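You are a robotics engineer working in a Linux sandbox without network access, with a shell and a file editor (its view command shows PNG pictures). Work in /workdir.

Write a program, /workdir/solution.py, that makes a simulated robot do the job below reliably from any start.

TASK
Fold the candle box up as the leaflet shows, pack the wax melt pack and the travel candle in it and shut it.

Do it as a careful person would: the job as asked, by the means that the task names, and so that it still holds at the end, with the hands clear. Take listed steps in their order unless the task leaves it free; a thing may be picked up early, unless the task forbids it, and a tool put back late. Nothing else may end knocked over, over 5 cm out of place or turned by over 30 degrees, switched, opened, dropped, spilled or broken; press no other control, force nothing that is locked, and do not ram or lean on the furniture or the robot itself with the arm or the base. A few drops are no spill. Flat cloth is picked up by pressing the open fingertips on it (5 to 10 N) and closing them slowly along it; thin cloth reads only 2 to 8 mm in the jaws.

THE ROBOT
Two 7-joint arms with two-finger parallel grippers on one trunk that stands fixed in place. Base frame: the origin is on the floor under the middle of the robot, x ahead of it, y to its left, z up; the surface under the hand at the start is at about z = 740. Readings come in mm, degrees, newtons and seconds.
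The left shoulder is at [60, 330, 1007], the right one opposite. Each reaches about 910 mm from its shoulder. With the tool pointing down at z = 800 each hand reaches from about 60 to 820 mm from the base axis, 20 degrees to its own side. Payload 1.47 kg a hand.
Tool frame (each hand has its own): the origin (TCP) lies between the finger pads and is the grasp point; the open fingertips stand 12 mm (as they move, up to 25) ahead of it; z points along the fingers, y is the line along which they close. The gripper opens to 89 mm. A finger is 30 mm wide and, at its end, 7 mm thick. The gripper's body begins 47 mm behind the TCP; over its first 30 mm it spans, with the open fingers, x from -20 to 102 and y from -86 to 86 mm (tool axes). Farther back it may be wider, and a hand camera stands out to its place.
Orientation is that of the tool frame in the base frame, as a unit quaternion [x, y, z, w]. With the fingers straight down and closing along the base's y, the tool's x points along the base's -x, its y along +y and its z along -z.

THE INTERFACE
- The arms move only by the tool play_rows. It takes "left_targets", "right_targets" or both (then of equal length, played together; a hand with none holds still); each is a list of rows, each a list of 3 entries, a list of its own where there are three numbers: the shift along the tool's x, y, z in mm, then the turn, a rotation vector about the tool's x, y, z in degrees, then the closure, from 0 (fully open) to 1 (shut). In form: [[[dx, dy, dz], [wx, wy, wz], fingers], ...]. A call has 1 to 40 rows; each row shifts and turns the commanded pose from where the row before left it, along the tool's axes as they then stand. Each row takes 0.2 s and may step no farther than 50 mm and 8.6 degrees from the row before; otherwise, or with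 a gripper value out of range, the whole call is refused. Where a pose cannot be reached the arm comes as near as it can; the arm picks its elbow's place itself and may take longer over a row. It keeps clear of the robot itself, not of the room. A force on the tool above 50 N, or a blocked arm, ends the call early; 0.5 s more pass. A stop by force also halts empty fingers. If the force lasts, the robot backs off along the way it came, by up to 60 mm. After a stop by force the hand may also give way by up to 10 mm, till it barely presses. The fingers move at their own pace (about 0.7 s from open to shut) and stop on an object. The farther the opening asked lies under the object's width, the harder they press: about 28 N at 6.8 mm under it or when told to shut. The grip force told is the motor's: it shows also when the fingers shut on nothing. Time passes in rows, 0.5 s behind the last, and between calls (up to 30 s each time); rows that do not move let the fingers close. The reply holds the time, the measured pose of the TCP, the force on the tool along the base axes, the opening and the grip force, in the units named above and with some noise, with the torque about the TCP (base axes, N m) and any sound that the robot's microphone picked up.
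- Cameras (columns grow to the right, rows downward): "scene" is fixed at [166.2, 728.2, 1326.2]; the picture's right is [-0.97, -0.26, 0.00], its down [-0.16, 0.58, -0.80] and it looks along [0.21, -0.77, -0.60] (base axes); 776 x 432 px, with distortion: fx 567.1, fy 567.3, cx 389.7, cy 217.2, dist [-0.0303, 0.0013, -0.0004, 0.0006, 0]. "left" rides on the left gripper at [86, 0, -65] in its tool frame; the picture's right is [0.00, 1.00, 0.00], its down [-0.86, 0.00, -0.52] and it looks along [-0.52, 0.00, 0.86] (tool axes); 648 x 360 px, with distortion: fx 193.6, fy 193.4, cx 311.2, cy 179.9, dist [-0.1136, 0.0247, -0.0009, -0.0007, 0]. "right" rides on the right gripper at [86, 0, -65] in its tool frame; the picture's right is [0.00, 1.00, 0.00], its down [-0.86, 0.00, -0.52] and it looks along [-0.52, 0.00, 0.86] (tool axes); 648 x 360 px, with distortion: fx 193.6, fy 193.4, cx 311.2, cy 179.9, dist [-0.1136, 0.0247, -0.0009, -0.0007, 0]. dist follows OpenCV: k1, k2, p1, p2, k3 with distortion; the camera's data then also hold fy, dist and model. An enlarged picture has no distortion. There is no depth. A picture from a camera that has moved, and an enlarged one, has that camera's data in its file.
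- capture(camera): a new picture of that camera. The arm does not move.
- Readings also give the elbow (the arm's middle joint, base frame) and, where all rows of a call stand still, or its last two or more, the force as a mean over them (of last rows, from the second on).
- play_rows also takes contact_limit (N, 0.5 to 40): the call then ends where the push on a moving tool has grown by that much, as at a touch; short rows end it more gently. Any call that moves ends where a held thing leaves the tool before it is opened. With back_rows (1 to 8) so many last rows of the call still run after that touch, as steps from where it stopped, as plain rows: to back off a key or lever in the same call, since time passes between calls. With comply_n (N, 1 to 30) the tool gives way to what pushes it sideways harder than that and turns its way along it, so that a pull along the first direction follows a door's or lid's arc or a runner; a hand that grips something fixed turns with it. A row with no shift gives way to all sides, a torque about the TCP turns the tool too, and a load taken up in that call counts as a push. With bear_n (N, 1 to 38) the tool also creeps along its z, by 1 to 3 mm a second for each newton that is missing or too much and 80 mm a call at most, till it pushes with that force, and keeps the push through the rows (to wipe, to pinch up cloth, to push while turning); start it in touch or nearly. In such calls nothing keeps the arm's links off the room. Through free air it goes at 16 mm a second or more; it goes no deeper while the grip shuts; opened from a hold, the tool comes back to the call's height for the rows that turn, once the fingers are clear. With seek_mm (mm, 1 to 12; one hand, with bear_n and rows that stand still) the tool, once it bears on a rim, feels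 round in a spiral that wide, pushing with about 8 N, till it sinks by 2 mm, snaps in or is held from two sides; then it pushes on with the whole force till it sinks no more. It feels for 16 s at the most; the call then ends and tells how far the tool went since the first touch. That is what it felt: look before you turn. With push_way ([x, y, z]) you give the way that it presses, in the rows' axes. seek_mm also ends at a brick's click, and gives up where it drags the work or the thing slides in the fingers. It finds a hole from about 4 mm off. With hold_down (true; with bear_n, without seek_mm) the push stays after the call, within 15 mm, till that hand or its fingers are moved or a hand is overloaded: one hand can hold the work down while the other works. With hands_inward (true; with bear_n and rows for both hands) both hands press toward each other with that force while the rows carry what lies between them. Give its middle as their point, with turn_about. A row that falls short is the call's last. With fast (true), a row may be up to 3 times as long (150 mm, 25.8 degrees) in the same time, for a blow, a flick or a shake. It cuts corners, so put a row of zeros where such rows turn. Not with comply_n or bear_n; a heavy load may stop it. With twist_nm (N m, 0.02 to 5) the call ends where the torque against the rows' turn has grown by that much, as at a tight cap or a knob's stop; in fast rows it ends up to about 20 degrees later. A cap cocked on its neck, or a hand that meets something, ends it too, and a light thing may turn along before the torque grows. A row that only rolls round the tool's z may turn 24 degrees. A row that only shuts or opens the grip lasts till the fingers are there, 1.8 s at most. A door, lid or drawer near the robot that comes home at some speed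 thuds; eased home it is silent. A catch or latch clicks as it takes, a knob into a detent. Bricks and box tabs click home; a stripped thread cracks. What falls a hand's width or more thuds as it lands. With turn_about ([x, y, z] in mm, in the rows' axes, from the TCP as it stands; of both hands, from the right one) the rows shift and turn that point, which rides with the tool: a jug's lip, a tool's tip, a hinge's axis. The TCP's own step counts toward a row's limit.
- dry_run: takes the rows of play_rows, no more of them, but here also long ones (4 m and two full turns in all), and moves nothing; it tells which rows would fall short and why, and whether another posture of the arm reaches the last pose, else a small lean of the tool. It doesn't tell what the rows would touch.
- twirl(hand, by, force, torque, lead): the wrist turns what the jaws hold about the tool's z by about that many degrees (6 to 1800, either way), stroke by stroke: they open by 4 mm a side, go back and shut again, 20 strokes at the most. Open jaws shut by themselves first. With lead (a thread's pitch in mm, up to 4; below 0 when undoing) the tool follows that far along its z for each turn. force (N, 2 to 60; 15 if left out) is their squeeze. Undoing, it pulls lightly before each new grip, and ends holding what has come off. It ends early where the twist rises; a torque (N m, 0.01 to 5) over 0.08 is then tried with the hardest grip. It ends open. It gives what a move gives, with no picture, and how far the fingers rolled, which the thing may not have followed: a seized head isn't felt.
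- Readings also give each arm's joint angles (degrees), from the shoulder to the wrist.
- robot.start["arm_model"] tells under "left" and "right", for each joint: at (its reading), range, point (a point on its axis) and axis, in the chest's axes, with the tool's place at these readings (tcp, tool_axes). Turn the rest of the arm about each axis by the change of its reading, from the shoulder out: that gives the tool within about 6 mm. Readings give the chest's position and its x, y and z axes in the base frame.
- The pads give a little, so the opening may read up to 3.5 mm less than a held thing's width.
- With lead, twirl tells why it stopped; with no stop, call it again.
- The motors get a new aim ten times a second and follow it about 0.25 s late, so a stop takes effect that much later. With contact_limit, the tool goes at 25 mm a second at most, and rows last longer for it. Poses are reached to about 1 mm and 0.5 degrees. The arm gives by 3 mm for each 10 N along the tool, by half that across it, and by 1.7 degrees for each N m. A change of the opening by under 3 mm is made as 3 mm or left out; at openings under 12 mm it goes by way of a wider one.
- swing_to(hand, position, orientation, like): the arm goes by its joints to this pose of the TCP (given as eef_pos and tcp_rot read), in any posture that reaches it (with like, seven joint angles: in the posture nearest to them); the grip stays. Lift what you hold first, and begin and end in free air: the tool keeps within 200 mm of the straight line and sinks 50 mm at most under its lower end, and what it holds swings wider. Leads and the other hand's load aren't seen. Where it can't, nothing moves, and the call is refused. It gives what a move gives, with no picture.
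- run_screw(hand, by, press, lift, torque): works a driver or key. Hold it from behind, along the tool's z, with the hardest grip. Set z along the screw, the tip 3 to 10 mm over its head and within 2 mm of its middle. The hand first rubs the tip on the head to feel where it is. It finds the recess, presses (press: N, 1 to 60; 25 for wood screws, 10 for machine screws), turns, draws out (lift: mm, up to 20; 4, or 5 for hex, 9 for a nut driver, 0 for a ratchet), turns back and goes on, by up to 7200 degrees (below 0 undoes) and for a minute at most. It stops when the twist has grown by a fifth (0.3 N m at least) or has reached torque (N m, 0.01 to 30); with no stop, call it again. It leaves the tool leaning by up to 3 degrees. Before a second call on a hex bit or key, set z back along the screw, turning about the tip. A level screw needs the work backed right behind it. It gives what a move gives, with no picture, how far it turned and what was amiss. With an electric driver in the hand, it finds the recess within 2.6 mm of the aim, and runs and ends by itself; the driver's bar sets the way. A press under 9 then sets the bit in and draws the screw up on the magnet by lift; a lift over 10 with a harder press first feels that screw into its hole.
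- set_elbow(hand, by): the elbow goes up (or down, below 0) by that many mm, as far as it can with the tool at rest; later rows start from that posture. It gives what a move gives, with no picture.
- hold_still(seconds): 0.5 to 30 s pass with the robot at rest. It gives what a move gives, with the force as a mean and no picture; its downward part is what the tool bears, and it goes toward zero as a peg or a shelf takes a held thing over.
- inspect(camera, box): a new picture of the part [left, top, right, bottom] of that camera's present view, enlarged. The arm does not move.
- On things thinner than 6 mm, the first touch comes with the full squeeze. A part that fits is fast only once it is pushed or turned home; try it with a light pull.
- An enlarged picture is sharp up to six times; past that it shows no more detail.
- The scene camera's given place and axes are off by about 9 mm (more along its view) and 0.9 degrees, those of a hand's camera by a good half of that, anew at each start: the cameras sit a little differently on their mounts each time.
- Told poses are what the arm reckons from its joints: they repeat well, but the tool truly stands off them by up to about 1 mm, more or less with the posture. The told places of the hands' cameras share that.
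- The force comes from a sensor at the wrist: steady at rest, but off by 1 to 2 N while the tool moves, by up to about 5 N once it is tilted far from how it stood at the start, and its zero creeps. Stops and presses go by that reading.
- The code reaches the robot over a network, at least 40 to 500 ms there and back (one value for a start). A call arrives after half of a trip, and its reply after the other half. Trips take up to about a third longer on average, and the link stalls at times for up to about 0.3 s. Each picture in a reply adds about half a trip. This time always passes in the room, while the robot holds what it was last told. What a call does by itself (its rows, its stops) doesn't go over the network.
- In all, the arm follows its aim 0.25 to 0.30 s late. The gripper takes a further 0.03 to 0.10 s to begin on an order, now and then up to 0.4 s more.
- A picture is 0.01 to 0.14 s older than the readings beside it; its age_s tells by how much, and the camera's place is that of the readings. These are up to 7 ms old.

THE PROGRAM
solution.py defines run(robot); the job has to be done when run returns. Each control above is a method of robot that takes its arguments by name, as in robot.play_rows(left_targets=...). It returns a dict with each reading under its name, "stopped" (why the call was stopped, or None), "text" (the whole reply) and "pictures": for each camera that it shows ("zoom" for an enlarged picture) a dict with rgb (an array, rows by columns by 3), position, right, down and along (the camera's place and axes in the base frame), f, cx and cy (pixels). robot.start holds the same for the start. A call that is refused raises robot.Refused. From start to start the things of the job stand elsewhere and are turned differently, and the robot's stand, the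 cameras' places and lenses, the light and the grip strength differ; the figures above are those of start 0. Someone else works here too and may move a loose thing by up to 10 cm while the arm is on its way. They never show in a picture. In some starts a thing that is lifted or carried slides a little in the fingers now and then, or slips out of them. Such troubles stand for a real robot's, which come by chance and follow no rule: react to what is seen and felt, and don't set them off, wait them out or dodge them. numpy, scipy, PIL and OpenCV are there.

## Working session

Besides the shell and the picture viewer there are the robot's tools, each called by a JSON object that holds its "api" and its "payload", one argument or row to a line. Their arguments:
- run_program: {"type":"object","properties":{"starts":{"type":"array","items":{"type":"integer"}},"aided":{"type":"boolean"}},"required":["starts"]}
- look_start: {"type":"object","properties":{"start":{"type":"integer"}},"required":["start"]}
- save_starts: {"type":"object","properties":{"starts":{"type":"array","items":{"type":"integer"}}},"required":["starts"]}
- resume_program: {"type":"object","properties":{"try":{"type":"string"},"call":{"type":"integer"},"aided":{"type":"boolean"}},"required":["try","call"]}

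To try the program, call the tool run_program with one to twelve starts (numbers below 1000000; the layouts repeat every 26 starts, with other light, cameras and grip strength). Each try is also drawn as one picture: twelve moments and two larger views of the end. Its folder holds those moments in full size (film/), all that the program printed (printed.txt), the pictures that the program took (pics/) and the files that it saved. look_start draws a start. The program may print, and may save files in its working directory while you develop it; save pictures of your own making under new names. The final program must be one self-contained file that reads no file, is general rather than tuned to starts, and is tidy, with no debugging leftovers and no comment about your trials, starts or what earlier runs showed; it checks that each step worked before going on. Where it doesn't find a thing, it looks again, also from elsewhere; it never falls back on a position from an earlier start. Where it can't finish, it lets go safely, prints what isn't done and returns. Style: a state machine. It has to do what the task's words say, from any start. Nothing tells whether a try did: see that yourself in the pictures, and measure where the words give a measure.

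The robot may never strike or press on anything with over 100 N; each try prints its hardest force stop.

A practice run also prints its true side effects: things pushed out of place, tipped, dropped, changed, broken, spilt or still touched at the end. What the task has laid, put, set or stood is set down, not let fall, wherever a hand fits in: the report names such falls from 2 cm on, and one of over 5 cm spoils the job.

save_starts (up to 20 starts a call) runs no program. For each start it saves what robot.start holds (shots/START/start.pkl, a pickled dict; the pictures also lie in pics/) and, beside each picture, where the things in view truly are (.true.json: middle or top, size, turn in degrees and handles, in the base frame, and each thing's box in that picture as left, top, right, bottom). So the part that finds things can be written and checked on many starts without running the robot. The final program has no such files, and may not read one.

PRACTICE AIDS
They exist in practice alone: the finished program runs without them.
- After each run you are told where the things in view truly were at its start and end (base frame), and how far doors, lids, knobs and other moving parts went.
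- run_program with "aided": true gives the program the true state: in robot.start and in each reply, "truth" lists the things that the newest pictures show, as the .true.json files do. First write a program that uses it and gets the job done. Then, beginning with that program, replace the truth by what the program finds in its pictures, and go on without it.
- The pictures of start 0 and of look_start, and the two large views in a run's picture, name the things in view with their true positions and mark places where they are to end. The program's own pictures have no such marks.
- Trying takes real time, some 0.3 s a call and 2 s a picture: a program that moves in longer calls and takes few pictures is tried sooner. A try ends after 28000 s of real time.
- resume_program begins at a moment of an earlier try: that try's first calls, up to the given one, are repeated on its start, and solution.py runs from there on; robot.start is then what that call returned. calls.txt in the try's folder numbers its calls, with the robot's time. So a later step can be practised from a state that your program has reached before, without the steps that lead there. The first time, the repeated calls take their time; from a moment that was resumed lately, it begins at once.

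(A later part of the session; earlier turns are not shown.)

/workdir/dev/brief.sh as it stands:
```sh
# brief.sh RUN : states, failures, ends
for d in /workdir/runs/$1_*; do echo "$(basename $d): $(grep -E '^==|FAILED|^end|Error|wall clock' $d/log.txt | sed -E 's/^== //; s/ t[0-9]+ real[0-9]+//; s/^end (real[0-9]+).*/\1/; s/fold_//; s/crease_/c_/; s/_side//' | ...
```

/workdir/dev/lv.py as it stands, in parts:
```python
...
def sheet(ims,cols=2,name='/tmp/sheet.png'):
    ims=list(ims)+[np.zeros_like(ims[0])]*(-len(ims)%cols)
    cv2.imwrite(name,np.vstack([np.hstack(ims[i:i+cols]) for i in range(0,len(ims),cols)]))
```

```bash
cd /workdir
for s in 53 60; do echo "-- $s"; awk '/== fold_front_wall/{f=1} f' runs/069_start$s/log.txt | grep -E "WT=|IW=|click|^==" | sed -E 's/stopped in.*//; s/ [lr]q\[[^]]*\]//' | cut -c1-175 | tail -n +6 | head -24; done; for s in 54 77 56; do echo "-- $s"; awk '/^snag/{f=1} f' runs/069_start$s/log.txt | sed -E 's/ t[0-9]+ (L[0-9]+)? */ /; s/stopped in.*//; s/-shirt\[[^]]*\]//; s/@\[[^]]*\]//g; s/box\[.*//; s/[A-Z]+=-?[0-9]+ //g; s/ +corners/ c/' | tr '\n' ' ' | sed 's/#/\n#/g' | tail -n +5 | cut -c1-170; done
```

```text
-- 53
#147 t330 L1398 F F[-1.9 -11.7 -13.2]@[-36 -39 19] K[2.5 4.7 -7.7]@[66 6 9] w3.1 LFE=89 IW=108 WT=38 FW=88 LS=83 RFE=89 box[-3 -6 0 0 0] 
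#148 t332 L1400 F F[0.4 -6.6 -7.7]@[-36 -43 10] K[2.1 4.7 -5.7]@[66 5 8] w3.1 IW=113 WT=50 LS=85 box[-2 -7 1 0 0] 
#149 t334 L1401 Fbear F[-2.6 -12 -2.3]@[-32 -55 6] K[2.4 9.1 -4.2]@[67 3 8] w3.7 IW=121 WT=58 FW=91 LS=87 box[0 -12 1 2 0] 
#151 t339 L1402 Fbear F[-11.6 -5.8 -32.3]@[-34 -55 3] K[2.6 10.8 -4.7]@[68 3 8] w3.7 IW=119 WT=60 box[0 -12 0 2 0] 
#156 t350 L1403 K F[1.2 -5.7 -31.1]@[-34 -55 3] IW=117 WT=62 box[0 -12 0 2 0] 
#164 t365 L1411 Kbear F[1.2 -4.4 -31 ]@[-37 -42 3] K[-6.2 -6.5 -20.1]@[50 -64 45] IW=114 WT=66 RS=88 
#165 t368 L1411 Kbear F[0.9 -3 -31 ]@[-37 -43 3] K[-10.3 -10.8 -31.5]@[50 -65 43] IW=99 WT=82 heard: click, click
== check_front_wall #168 t374 real1135 
== crease_lid #175 t386 real1155 
#181 t396 L1466 F w9.5 IW=100 
#188 t415 L1475 FK F[-1.4 3.3 -5.1]@[20 -63 16] w9.5 K[-0.8 -3.8 -0.1]@[-87 45 133] w3.1 WT=79 RBE=90 BW=91 box[0 -1 8 1 6] 
#202 t454 L1494 F K[-0.8 -1.1 -1.6]@[1 168 130] w2.7 WT=77 
== make_room #208 t466 real1353 
#214 t476 L1552 F w9.5 IW=104 
#216 t479 L1555 F WT=75 
== pack_wax #216 t479 real1372 
== pack_candle #238 t510 real1422 
== make_room #260 t541 real1467 
#266 t548 L1552 F w9.5 IW=105 BW=45 
== tuck_wings #268 t553 real1488 
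== check_lid #296 t613 real1607 
== tuck_flap #300 t617 real1615 
== check_lid #313 t650 real1682 
== press_lid #317 t655 real1692 
-- 60
#151 t355 L1398 F F[0.4 -10.3 -12 ]@[-35 -36 22] K[2.1 2 -9.5]@[67 7 9] w3.2 LFE=89 IW=107 WT=30 FW=88 LS=82 RFE=89 box[-2 -5 0 1 0] 
#152 t357 L1400 F F[-0.1 -7.5 -12.9]@[-35 -39 16] K[1.9 2.1 -7.3]@[67 6 8] w3.2 IW=111 WT=39 LS=84 box[-1 -6 1 1 0] 
#153 t360 L1401 Fbear F[-0.8 -9 -2.4]@[-32 -53 9] K[2.6 7.2 -2.8]@[68 4 8] w3.2 IW=122 WT=55 FW=91 LS=87 box[0 -10 1 2 0] 
#154 t361 L1402 Fbear F[0.4 -8.1 -4.9]@[-33 -54 4] K[2 6.7 -3.6]@[68 4 8] w3.2 WT=57 box[0 -10 1 2 0] 
#155 t364 L1402 Fbear F[-10.1 0.9 -32.3]@[-33 -53 2] K[2.5 6.1 -2.5]@[68 4 8] w3.5 IW=119 WT=59 box[0 -10 1 2 0] 
#157 t369 L1402 Fbear F[0 -4.4 -31.5]@[-33 -53 2] K[1.5 5.3 -5.4]@[68 4 8] w3.5 IW=117 WT=61 box[0 -10 1 2 0] 
#166 t386 L1411 Kbear F[0.4 -2.2 -31 ]@[-34 -43 2] K[-7.4 -6.1 -19.4]@[50 -64 44] IW=107 WT=72 
#167 t389 L1411 Kbear F[0.8 -1.8 -30.7]@[-34 -43 2] K[-8.4 -10.5 -31.5]@[49 -64 43] IW=94 FW=89 WT=85 LS=89 heard: click, click
== check_front_wall #170 t395 real1001 
== crease_lid #177 t405 real1021 
#183 t416 L1466 F w9.6 IW=96 
#188 t433 L1475 FK F[-1 3.5 -2.8]@[20 -64 16] w9.6 K[0.8 -3.7 0 ]@[-88 45 131] w3.2 WT=84 RBE=90 BW=91 box[3 -2 8 0 6] 
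#190 t441 L1477 FK w9.6 w2.9 IW=97 RBE=85 LBE=85 box[3 -4 23 0 20] 
#202 t472 L1494 F K[-0.3 -0.8 -1.8]@[0 168 129] w2.9 BW=47 WT=81 box[3 -2 1 0 0] 
== pack_wax #208 t484 real1203 
== pack_candle #230 t517 real1257 
== tuck_wings #252 t551 real1308 
== check_lid #277 t608 real1427 
== tuck_flap #281 t612 real1437 
== check_lid #294 t644 real1510 
== press_lid #298 t649 real1521 
== check_lid #304 t671 real1558 
-- 54
#14 K w8.8   c [-23 231 1] [-33 199 1] K [-33 218 17] F [52 100 131] yaw 14 
#15 K w8.8  tee[8 34 21 7]   c first [-27 232 1] [-35 200 1] K [-37 220 18] F [64 88 131] yaw 12 
#16 F w8.8 rq[70 31 2 121 46 -4 101]  
#17 Fbear F[-2.3 2.1 -8 ] w8.8 rq[69 32 4 121 46 -5 100]  
#18 Fbear F[-8.2 8.5 -27.6] w8.8 rq[68 33 6 121 47 -6 99]   c held [-27 232 1] [-36 200 1] K [-36 218 18] F [68 196 10] yaw 12 
#19 K F[-8.2 8.8 -28.7] w8.8  tee[9 45 24 8]   c 34 [-36 233 1] [-38 198 1] K [-50 222 18] F [68 196 10] yaw 12 
#20 K F[-8 8.3 -28.7] w8.8  tee[9 50 25 9]   c 48 [-41 233 1] [-39 198 1] K [-63 224 18] F [68 196 10] yaw 12 
#21 K F[-7.6 8.2 -28.4] w8.8    c 62 [-43 232 1] [-39 198 1] K [-76 227 18] F [68 196 10] yaw 12 
#22 K F[-3.3 4.4 -25.2] K[-5.8 1.2 -0.3] w8.8  tee[11 58 29 9]   c 76 [-45 232 1] [-40 199 1] K [-83 231 17] F [70 195 10] yaw 11 
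#23 K F[-1.4 2.3 -26 ] K[-8.8 2.5 -0.4] w9.2   c 84 [-44 232 1] [-41 200 1] K [-84 235 16] F [71 195 10] yaw 10 
#24 K F[0.9 1.3 -26.6] K[-10.7 3.1 -0.2] w9.2  tee[13 62 37 9]   c 89 [-46 232 1] [-44 199 1] K [-87 235 16] F [69 195 10] yaw 10 
#25 K F[2.8 0.5 -26.3] K[-3.5 1.5 0.2] w8.8  tee[20 83 52 12]   c 94 [-62 237 7] [-54 207 1] K [-93 239 17] F [72 195 10] yaw 9 
#26 K F[1.8 1.2 -27.9] K[-6.8 3 -0.3] w8.8 tee[23 89 48 13]   c 102 [-67 238 10] [-51 203 1] K [-98 240 17] F [72 195 10] yaw 9 
#27 K F[2.2 1 -27.6] K[-10.9 4.7 -0.6] w8.8    c 110 [-75 238 10] [-56 202 1] K [-107 240 16] F [68 196 10] yaw 10 
#28 K F[3.4 0.5 -26.8] K[-13.8 4.3 -1.4] w9.2 tee[27 95 50 18]   c 115 [-73 238 9] [-52 204 1] K [-106 240 15] F [72 195 10] yaw 10 
#29 K F[8 -1.6 -26.9] K[-7.8 5.2 0 ] w8.8  candle[570 82 754] tee[29 105 58 29]   c w+ [-83 238 9] [-55 203 1] K [-110 240 17] F [69 195 10] yaw 17 
#30 K F[8.4 -1.9 -26.2] K[-5 -1.9 -0.5] w8.8  tee[36 105 59 39]   c w- [-87 219 12] [-55 205 1] K [-115 206 17] F [69 196 10] yaw 17 
#31 K F[8.3 -1.7 -26.5] K[-7.6 2.5 -0.2] w8.8    c 120 [-91 224 11] [-55 205 1] K [-119 219 17] F [69 196 10] yaw 17 
#32 K F[8 -1.7 -26.7] K[-11.2 2.6 -0.5] w8.8 tee[37 114 59 38]   c 128 [-95 225 10] [-55 205 1] K [-124 220 16] F [69 196 10] yaw 17 
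#33 K F[8.5 -2 -26.2] K[-14.1 2.5 -1.2] w9.2   c 133 [-97 225 10] [-55 205 1] K [-128 220 15] F [69 196 10] yaw 17 end real1591 19:00:53 edge 252.0 (np.float64(-316.0), n
-- 77
#14 K w9.3   c [-52 221 4] [-70 186 1] K [-64 208 17] F [41 89 131] yaw 13 
#15 K w9.3  tee[8 27 19 13]   c first [-50 222 4] [-68 186 1] K [-63 209 17] F [54 72 131] yaw 10 
#16 F w9.3 rq[66 28 8 128 32 -7 111]  
#17 Fbear F[-1.3 2 -7.7] w9.3 rq[65 30 10 127 32 -8 110]  
#18 Fbear F[-8.5 8 -26.8] K[1.7 -1.1 0.3] w9.3 rq[65 30 10 127 32 -9 110]   c held [-51 220 3] [-68 186 1] K [-63 208 17] F [72 179 8] yaw 10 
#19 K F[-3.4 3.3 -25.6] K[-6.1 1.4 -0.2] w9.3    c 34 [-51 221 2] [-69 187 1] K [-69 209 16] F [71 180 8] yaw 10 
#20 K F[-3.1 3.3 -26.9] K[-6.3 1.3 -0.1] w9.3 tee[14 33 25 18]   c 42 [-52 221 1] [-69 187 1] K [-75 212 16] F [71 179 8] yaw 10 
#21 K F[0.1 2.6 -26.4] K[-10 2.5 -0.6] w9.6    c 50 [-50 221 1] [-68 187 1] K [-76 214 15] F [73 178 8] yaw 9 
#22 K F[2.7 -0.3 -25.5] K[-12.5 2.7 -0.3] w9.9   c 55 [-50 221 2] [-68 187 1] K [-78 215 14] F [72 178 8] yaw 9 
#23 K F[4.9 -0 -28 ] K[-1.5 1.3 -0.3] w8.7  tee[24 58 35 38]   c w+ [-63 234 2] [-68 187 1] K [-78 230 17] F [72 178 9] yaw 12 
#24 K F[5.7 -0.2 -27.1] K[-0.6 -2 -1.3] w8.7  tee[15 54 35 38]   c w- [-70 209 8] [-68 187 1] K [-88 193 17] F [72 178 9] yaw 12 
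#25 K F[5.7 -0.7 -27.4] w8.7  tee[15 62 35 39]   c 60 [-76 218 11] [-69 187 1] K [-91 209 17] F [72 178 9] yaw 12 
#26 K F[5.6 -0.3 -27.6] K[-1.9 0.3 -0.9] w8.7  tee[18 74 35 39]   c 74 [-87 222 9] [-69 187 1] K [-103 213 18] F [72 178 9] yaw 12 
#27 K F[5.6 -0.5 -27.6] K[-5.7 1.2 -1.4] w8.7  tee[20 85 34 40]   c 88 [-98 226 9] [-68 186 1] K [-114 217 16] F [72 178 9] yaw 12 
#28 K F[5.9 -1.1 -27 ] K[-7.6 1.6 -2 ] w8.7  tee[24 90 34 42]   c 96 [-103 226 8] [-68 186 1] K [-121 220 16] F [72 178 9] yaw 12 
#29 K F[5.9 -0.7 -26.7] K[-11.8 2.8 -2.8] w9.3   c 104 [-107 229 7] [-68 186 1] K [-126 221 16] F [72 178 9] yaw 12 
#30 K F[8.1 -2.4 -26 ] K[-9.9 6.2 -1.5] w9.3  tee[29 101 39 67]   c w+ [-108 238 10] [-71 184 2] K [-124 232 16] F [70 178 8] yaw 15 
#31 K F[7.4 -1.8 -27.3] K[-10.1 -3.2 -2.5] w9.3  tee[37 95 38 75]   c w- [-110 212 8] [-69 184 2] K [-128 202 17] F [72 178 8] yaw 14 
#32 K F[7.2 -1.4 -28 ] K[-12.8 1.6 -2.7] w9.3  tee[38 102 38 79]   c 109 [-114 223 11] [-69 184 1] K [-129 215 16] F [72 178 8] yaw 14 end real1660 19:01:18 edge 252.0 (n
-- 56
#15 K w7.6   c [92 240 1] [61 217 1] K [57 232 15] F [-43 110 129] yaw -7 
#16 K w7.6  tee[8 8 6 3]   c first [86 244 2] [58 216 1] K [55 234 15] F [-58 98 129] yaw -4 
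#17 F w7.6  
#18 K  
#19 K  
#20 K  
#21 F  
#22 F  
#23 F  
#24 F  
#25 K  
#26 K  
#27 K  
#28 F  
#29 F  
#30 F  end real847 18:47:09 edge 300.0 (np.float64(-216.0), np.float64(336.0)) {} 
```

```bash
cd /workdir; for s in 54 106 132 77 129 108; do echo "== $s: $(awk '/^snag/{f=1} f' runs/067_start$s/log.txt | python3 -c "
import sys,re
out=[];f=w=''
for l in sys.stdin:
    m=re.search(r'K\[([^]]*)\]@',l)
    if l.startswith('#'):
        f='%.0f'%(sum(float(v)**2 for v in m.group(1).split())**.5) if m else '0'
        w=re.search(r' w([\d.]+)',l); w=w.group(1) if w else ''
    m=re.match(r' *corners (\d+) \[[^]]*\] \[([^]]*)\] \[([^]]*)\]',l)
    if m and int(m.group(1))>=45 and int(m.group(1))%10==0: out.append('%s:%sN w%s z%s/%s'%(m.group(1),f,w,m.group(2).split()[2],m.group(3).split()[2]))
print(' | '.join(out))")"; done; python - <<'E'
import cv2, numpy as np
ims=[]
for s in (54,77):
    row=[cv2.imread(f'/workdir/runs/069_start{s}/x_end_{h}.png') for h in ('left','right')]
    ims.append(np.hstack(row))
cv2.imwrite('/tmp/sheet.png', np.vstack(ims))
E
cat dev/top.py | head -20
```

```text
== 54: 50:8N w8.8 z25/14 | 60:10N w8.4 z32/18 | 70:5N w8.4 z57/3 | 80:8N w8.4 z66/6 | 90:10N w8.4 z75/11 | 100:12N w8.4 z83/17
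== 106: 50:5N w8.5 z19/8 | 60:7N w8.5 z27/12 | 70:9N w8.5 z34/17 | 80:9N w8.1 z54/17 | 90:10N w8.1 z64/22 | 100:11N w8.1 z74/23
== 132: 50:4N w4.5 z19/7 | 60:4N w3.9 z20/6 | 70:3N w3.9 z28/2 | 80:3N w3.9 z35/6 | 90:4N w3.9 z42/11 | 100:6N w3.9 z51/17
== 77: 50:11N w9.3 z36/19 | 60:12N w9.3 z43/24 | 70:15N w9.3 z50/29 | 80:19N w9.3 z53/31 | 90:18N w8.1 z54/32 | 100:11N w6.9 z49/29
== 129: 50:10N w9.7 z31/16 | 60:11N w9.7 z39/21 | 70:11N w9.2 z45/25 | 80:13N w9.2 z49/28 | 90:7N w6.9 z18/6 | 100:9N w6.9 z25/11
== 108: 50:7N w5.7 z5/9 | 60:9N w5.7 z14/14 | 70:11N w5.7 z30/28 | 80:12N w6.0 z38/34 | 90:14N w6.0 z46/41 | 100:16N w5.7 z54/51
"top.py RUN_startS looks... : plan views round the shirt/box of given looks"
import sys,pickle,cv2,numpy as np
exec(open('/workdir/src/p1_base.py').read()+open('/workdir/src/p2_vision.py').read())
tiles=[]
for a in sys.argv[1:]:
    run,k=a.split(':'); d=pickle.load(open(f'/workdir/runs/{run}/look_{int(k):03d}.pkl','rb'))
    for s in d['shots']:
        im=np.array(s['picture']['rgb']).astype(np.uint8).copy(); im=np.clip(im*(200/np.percentile(im,90)),0,255).astype(np.uint8)
        cv2.putText(im,f"{a} {d['state']} {s['camera']}",(5,14),0,.45,(255,0,0),1); tiles.append(im)
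while len(tiles)%2: tiles.append(0*tiles[0])
cv2.imwrite('/tmp/sheet.png',np.vstack([np.hstack(tiles[i:i+2]) for i in range(0,len(tiles),2)])[...,::-1])
```

View /tmp/sheet.png

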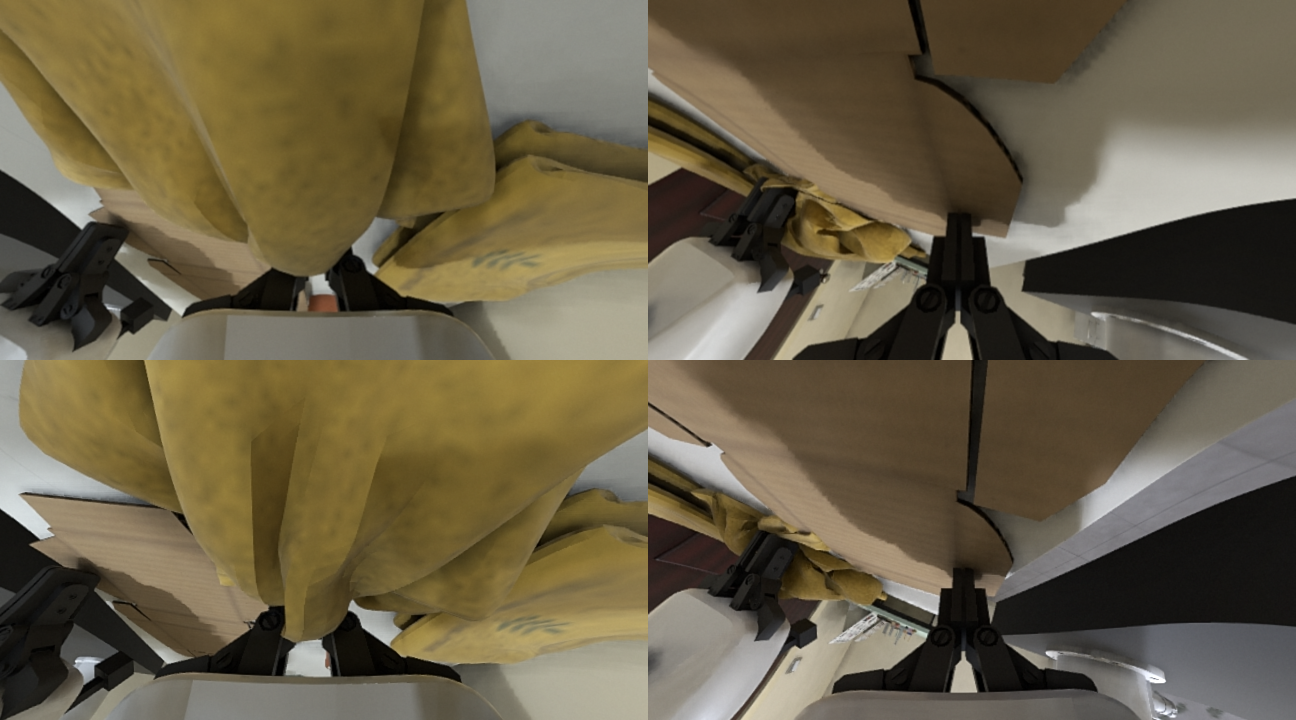

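```bash
cd /workdir; ls; wc -l src/*.py; cat src/build.sh
```

```text
__pycache__
dev
pics
runs
shots
solution.py
src
start0
   151 src/dev_tail.py
    88 src/fake.py
   475 src/p1_base.py
   402 src/p2_vision.py
   916 src/p3_job.py
  2032 total
#!/bin/sh
# build.sh final | build.sh "truth=True, stop='x'"
cd /workdir/src
cat p1_base.py p2_vision.py p3_job.py > ../solution.py
if [ "$1" != final ]; then cat dev_tail.py >> ../solution.py; echo "CONFIG = dict($1)" >> ../solution.py; fi
python -m py_compile ../solution.py
```

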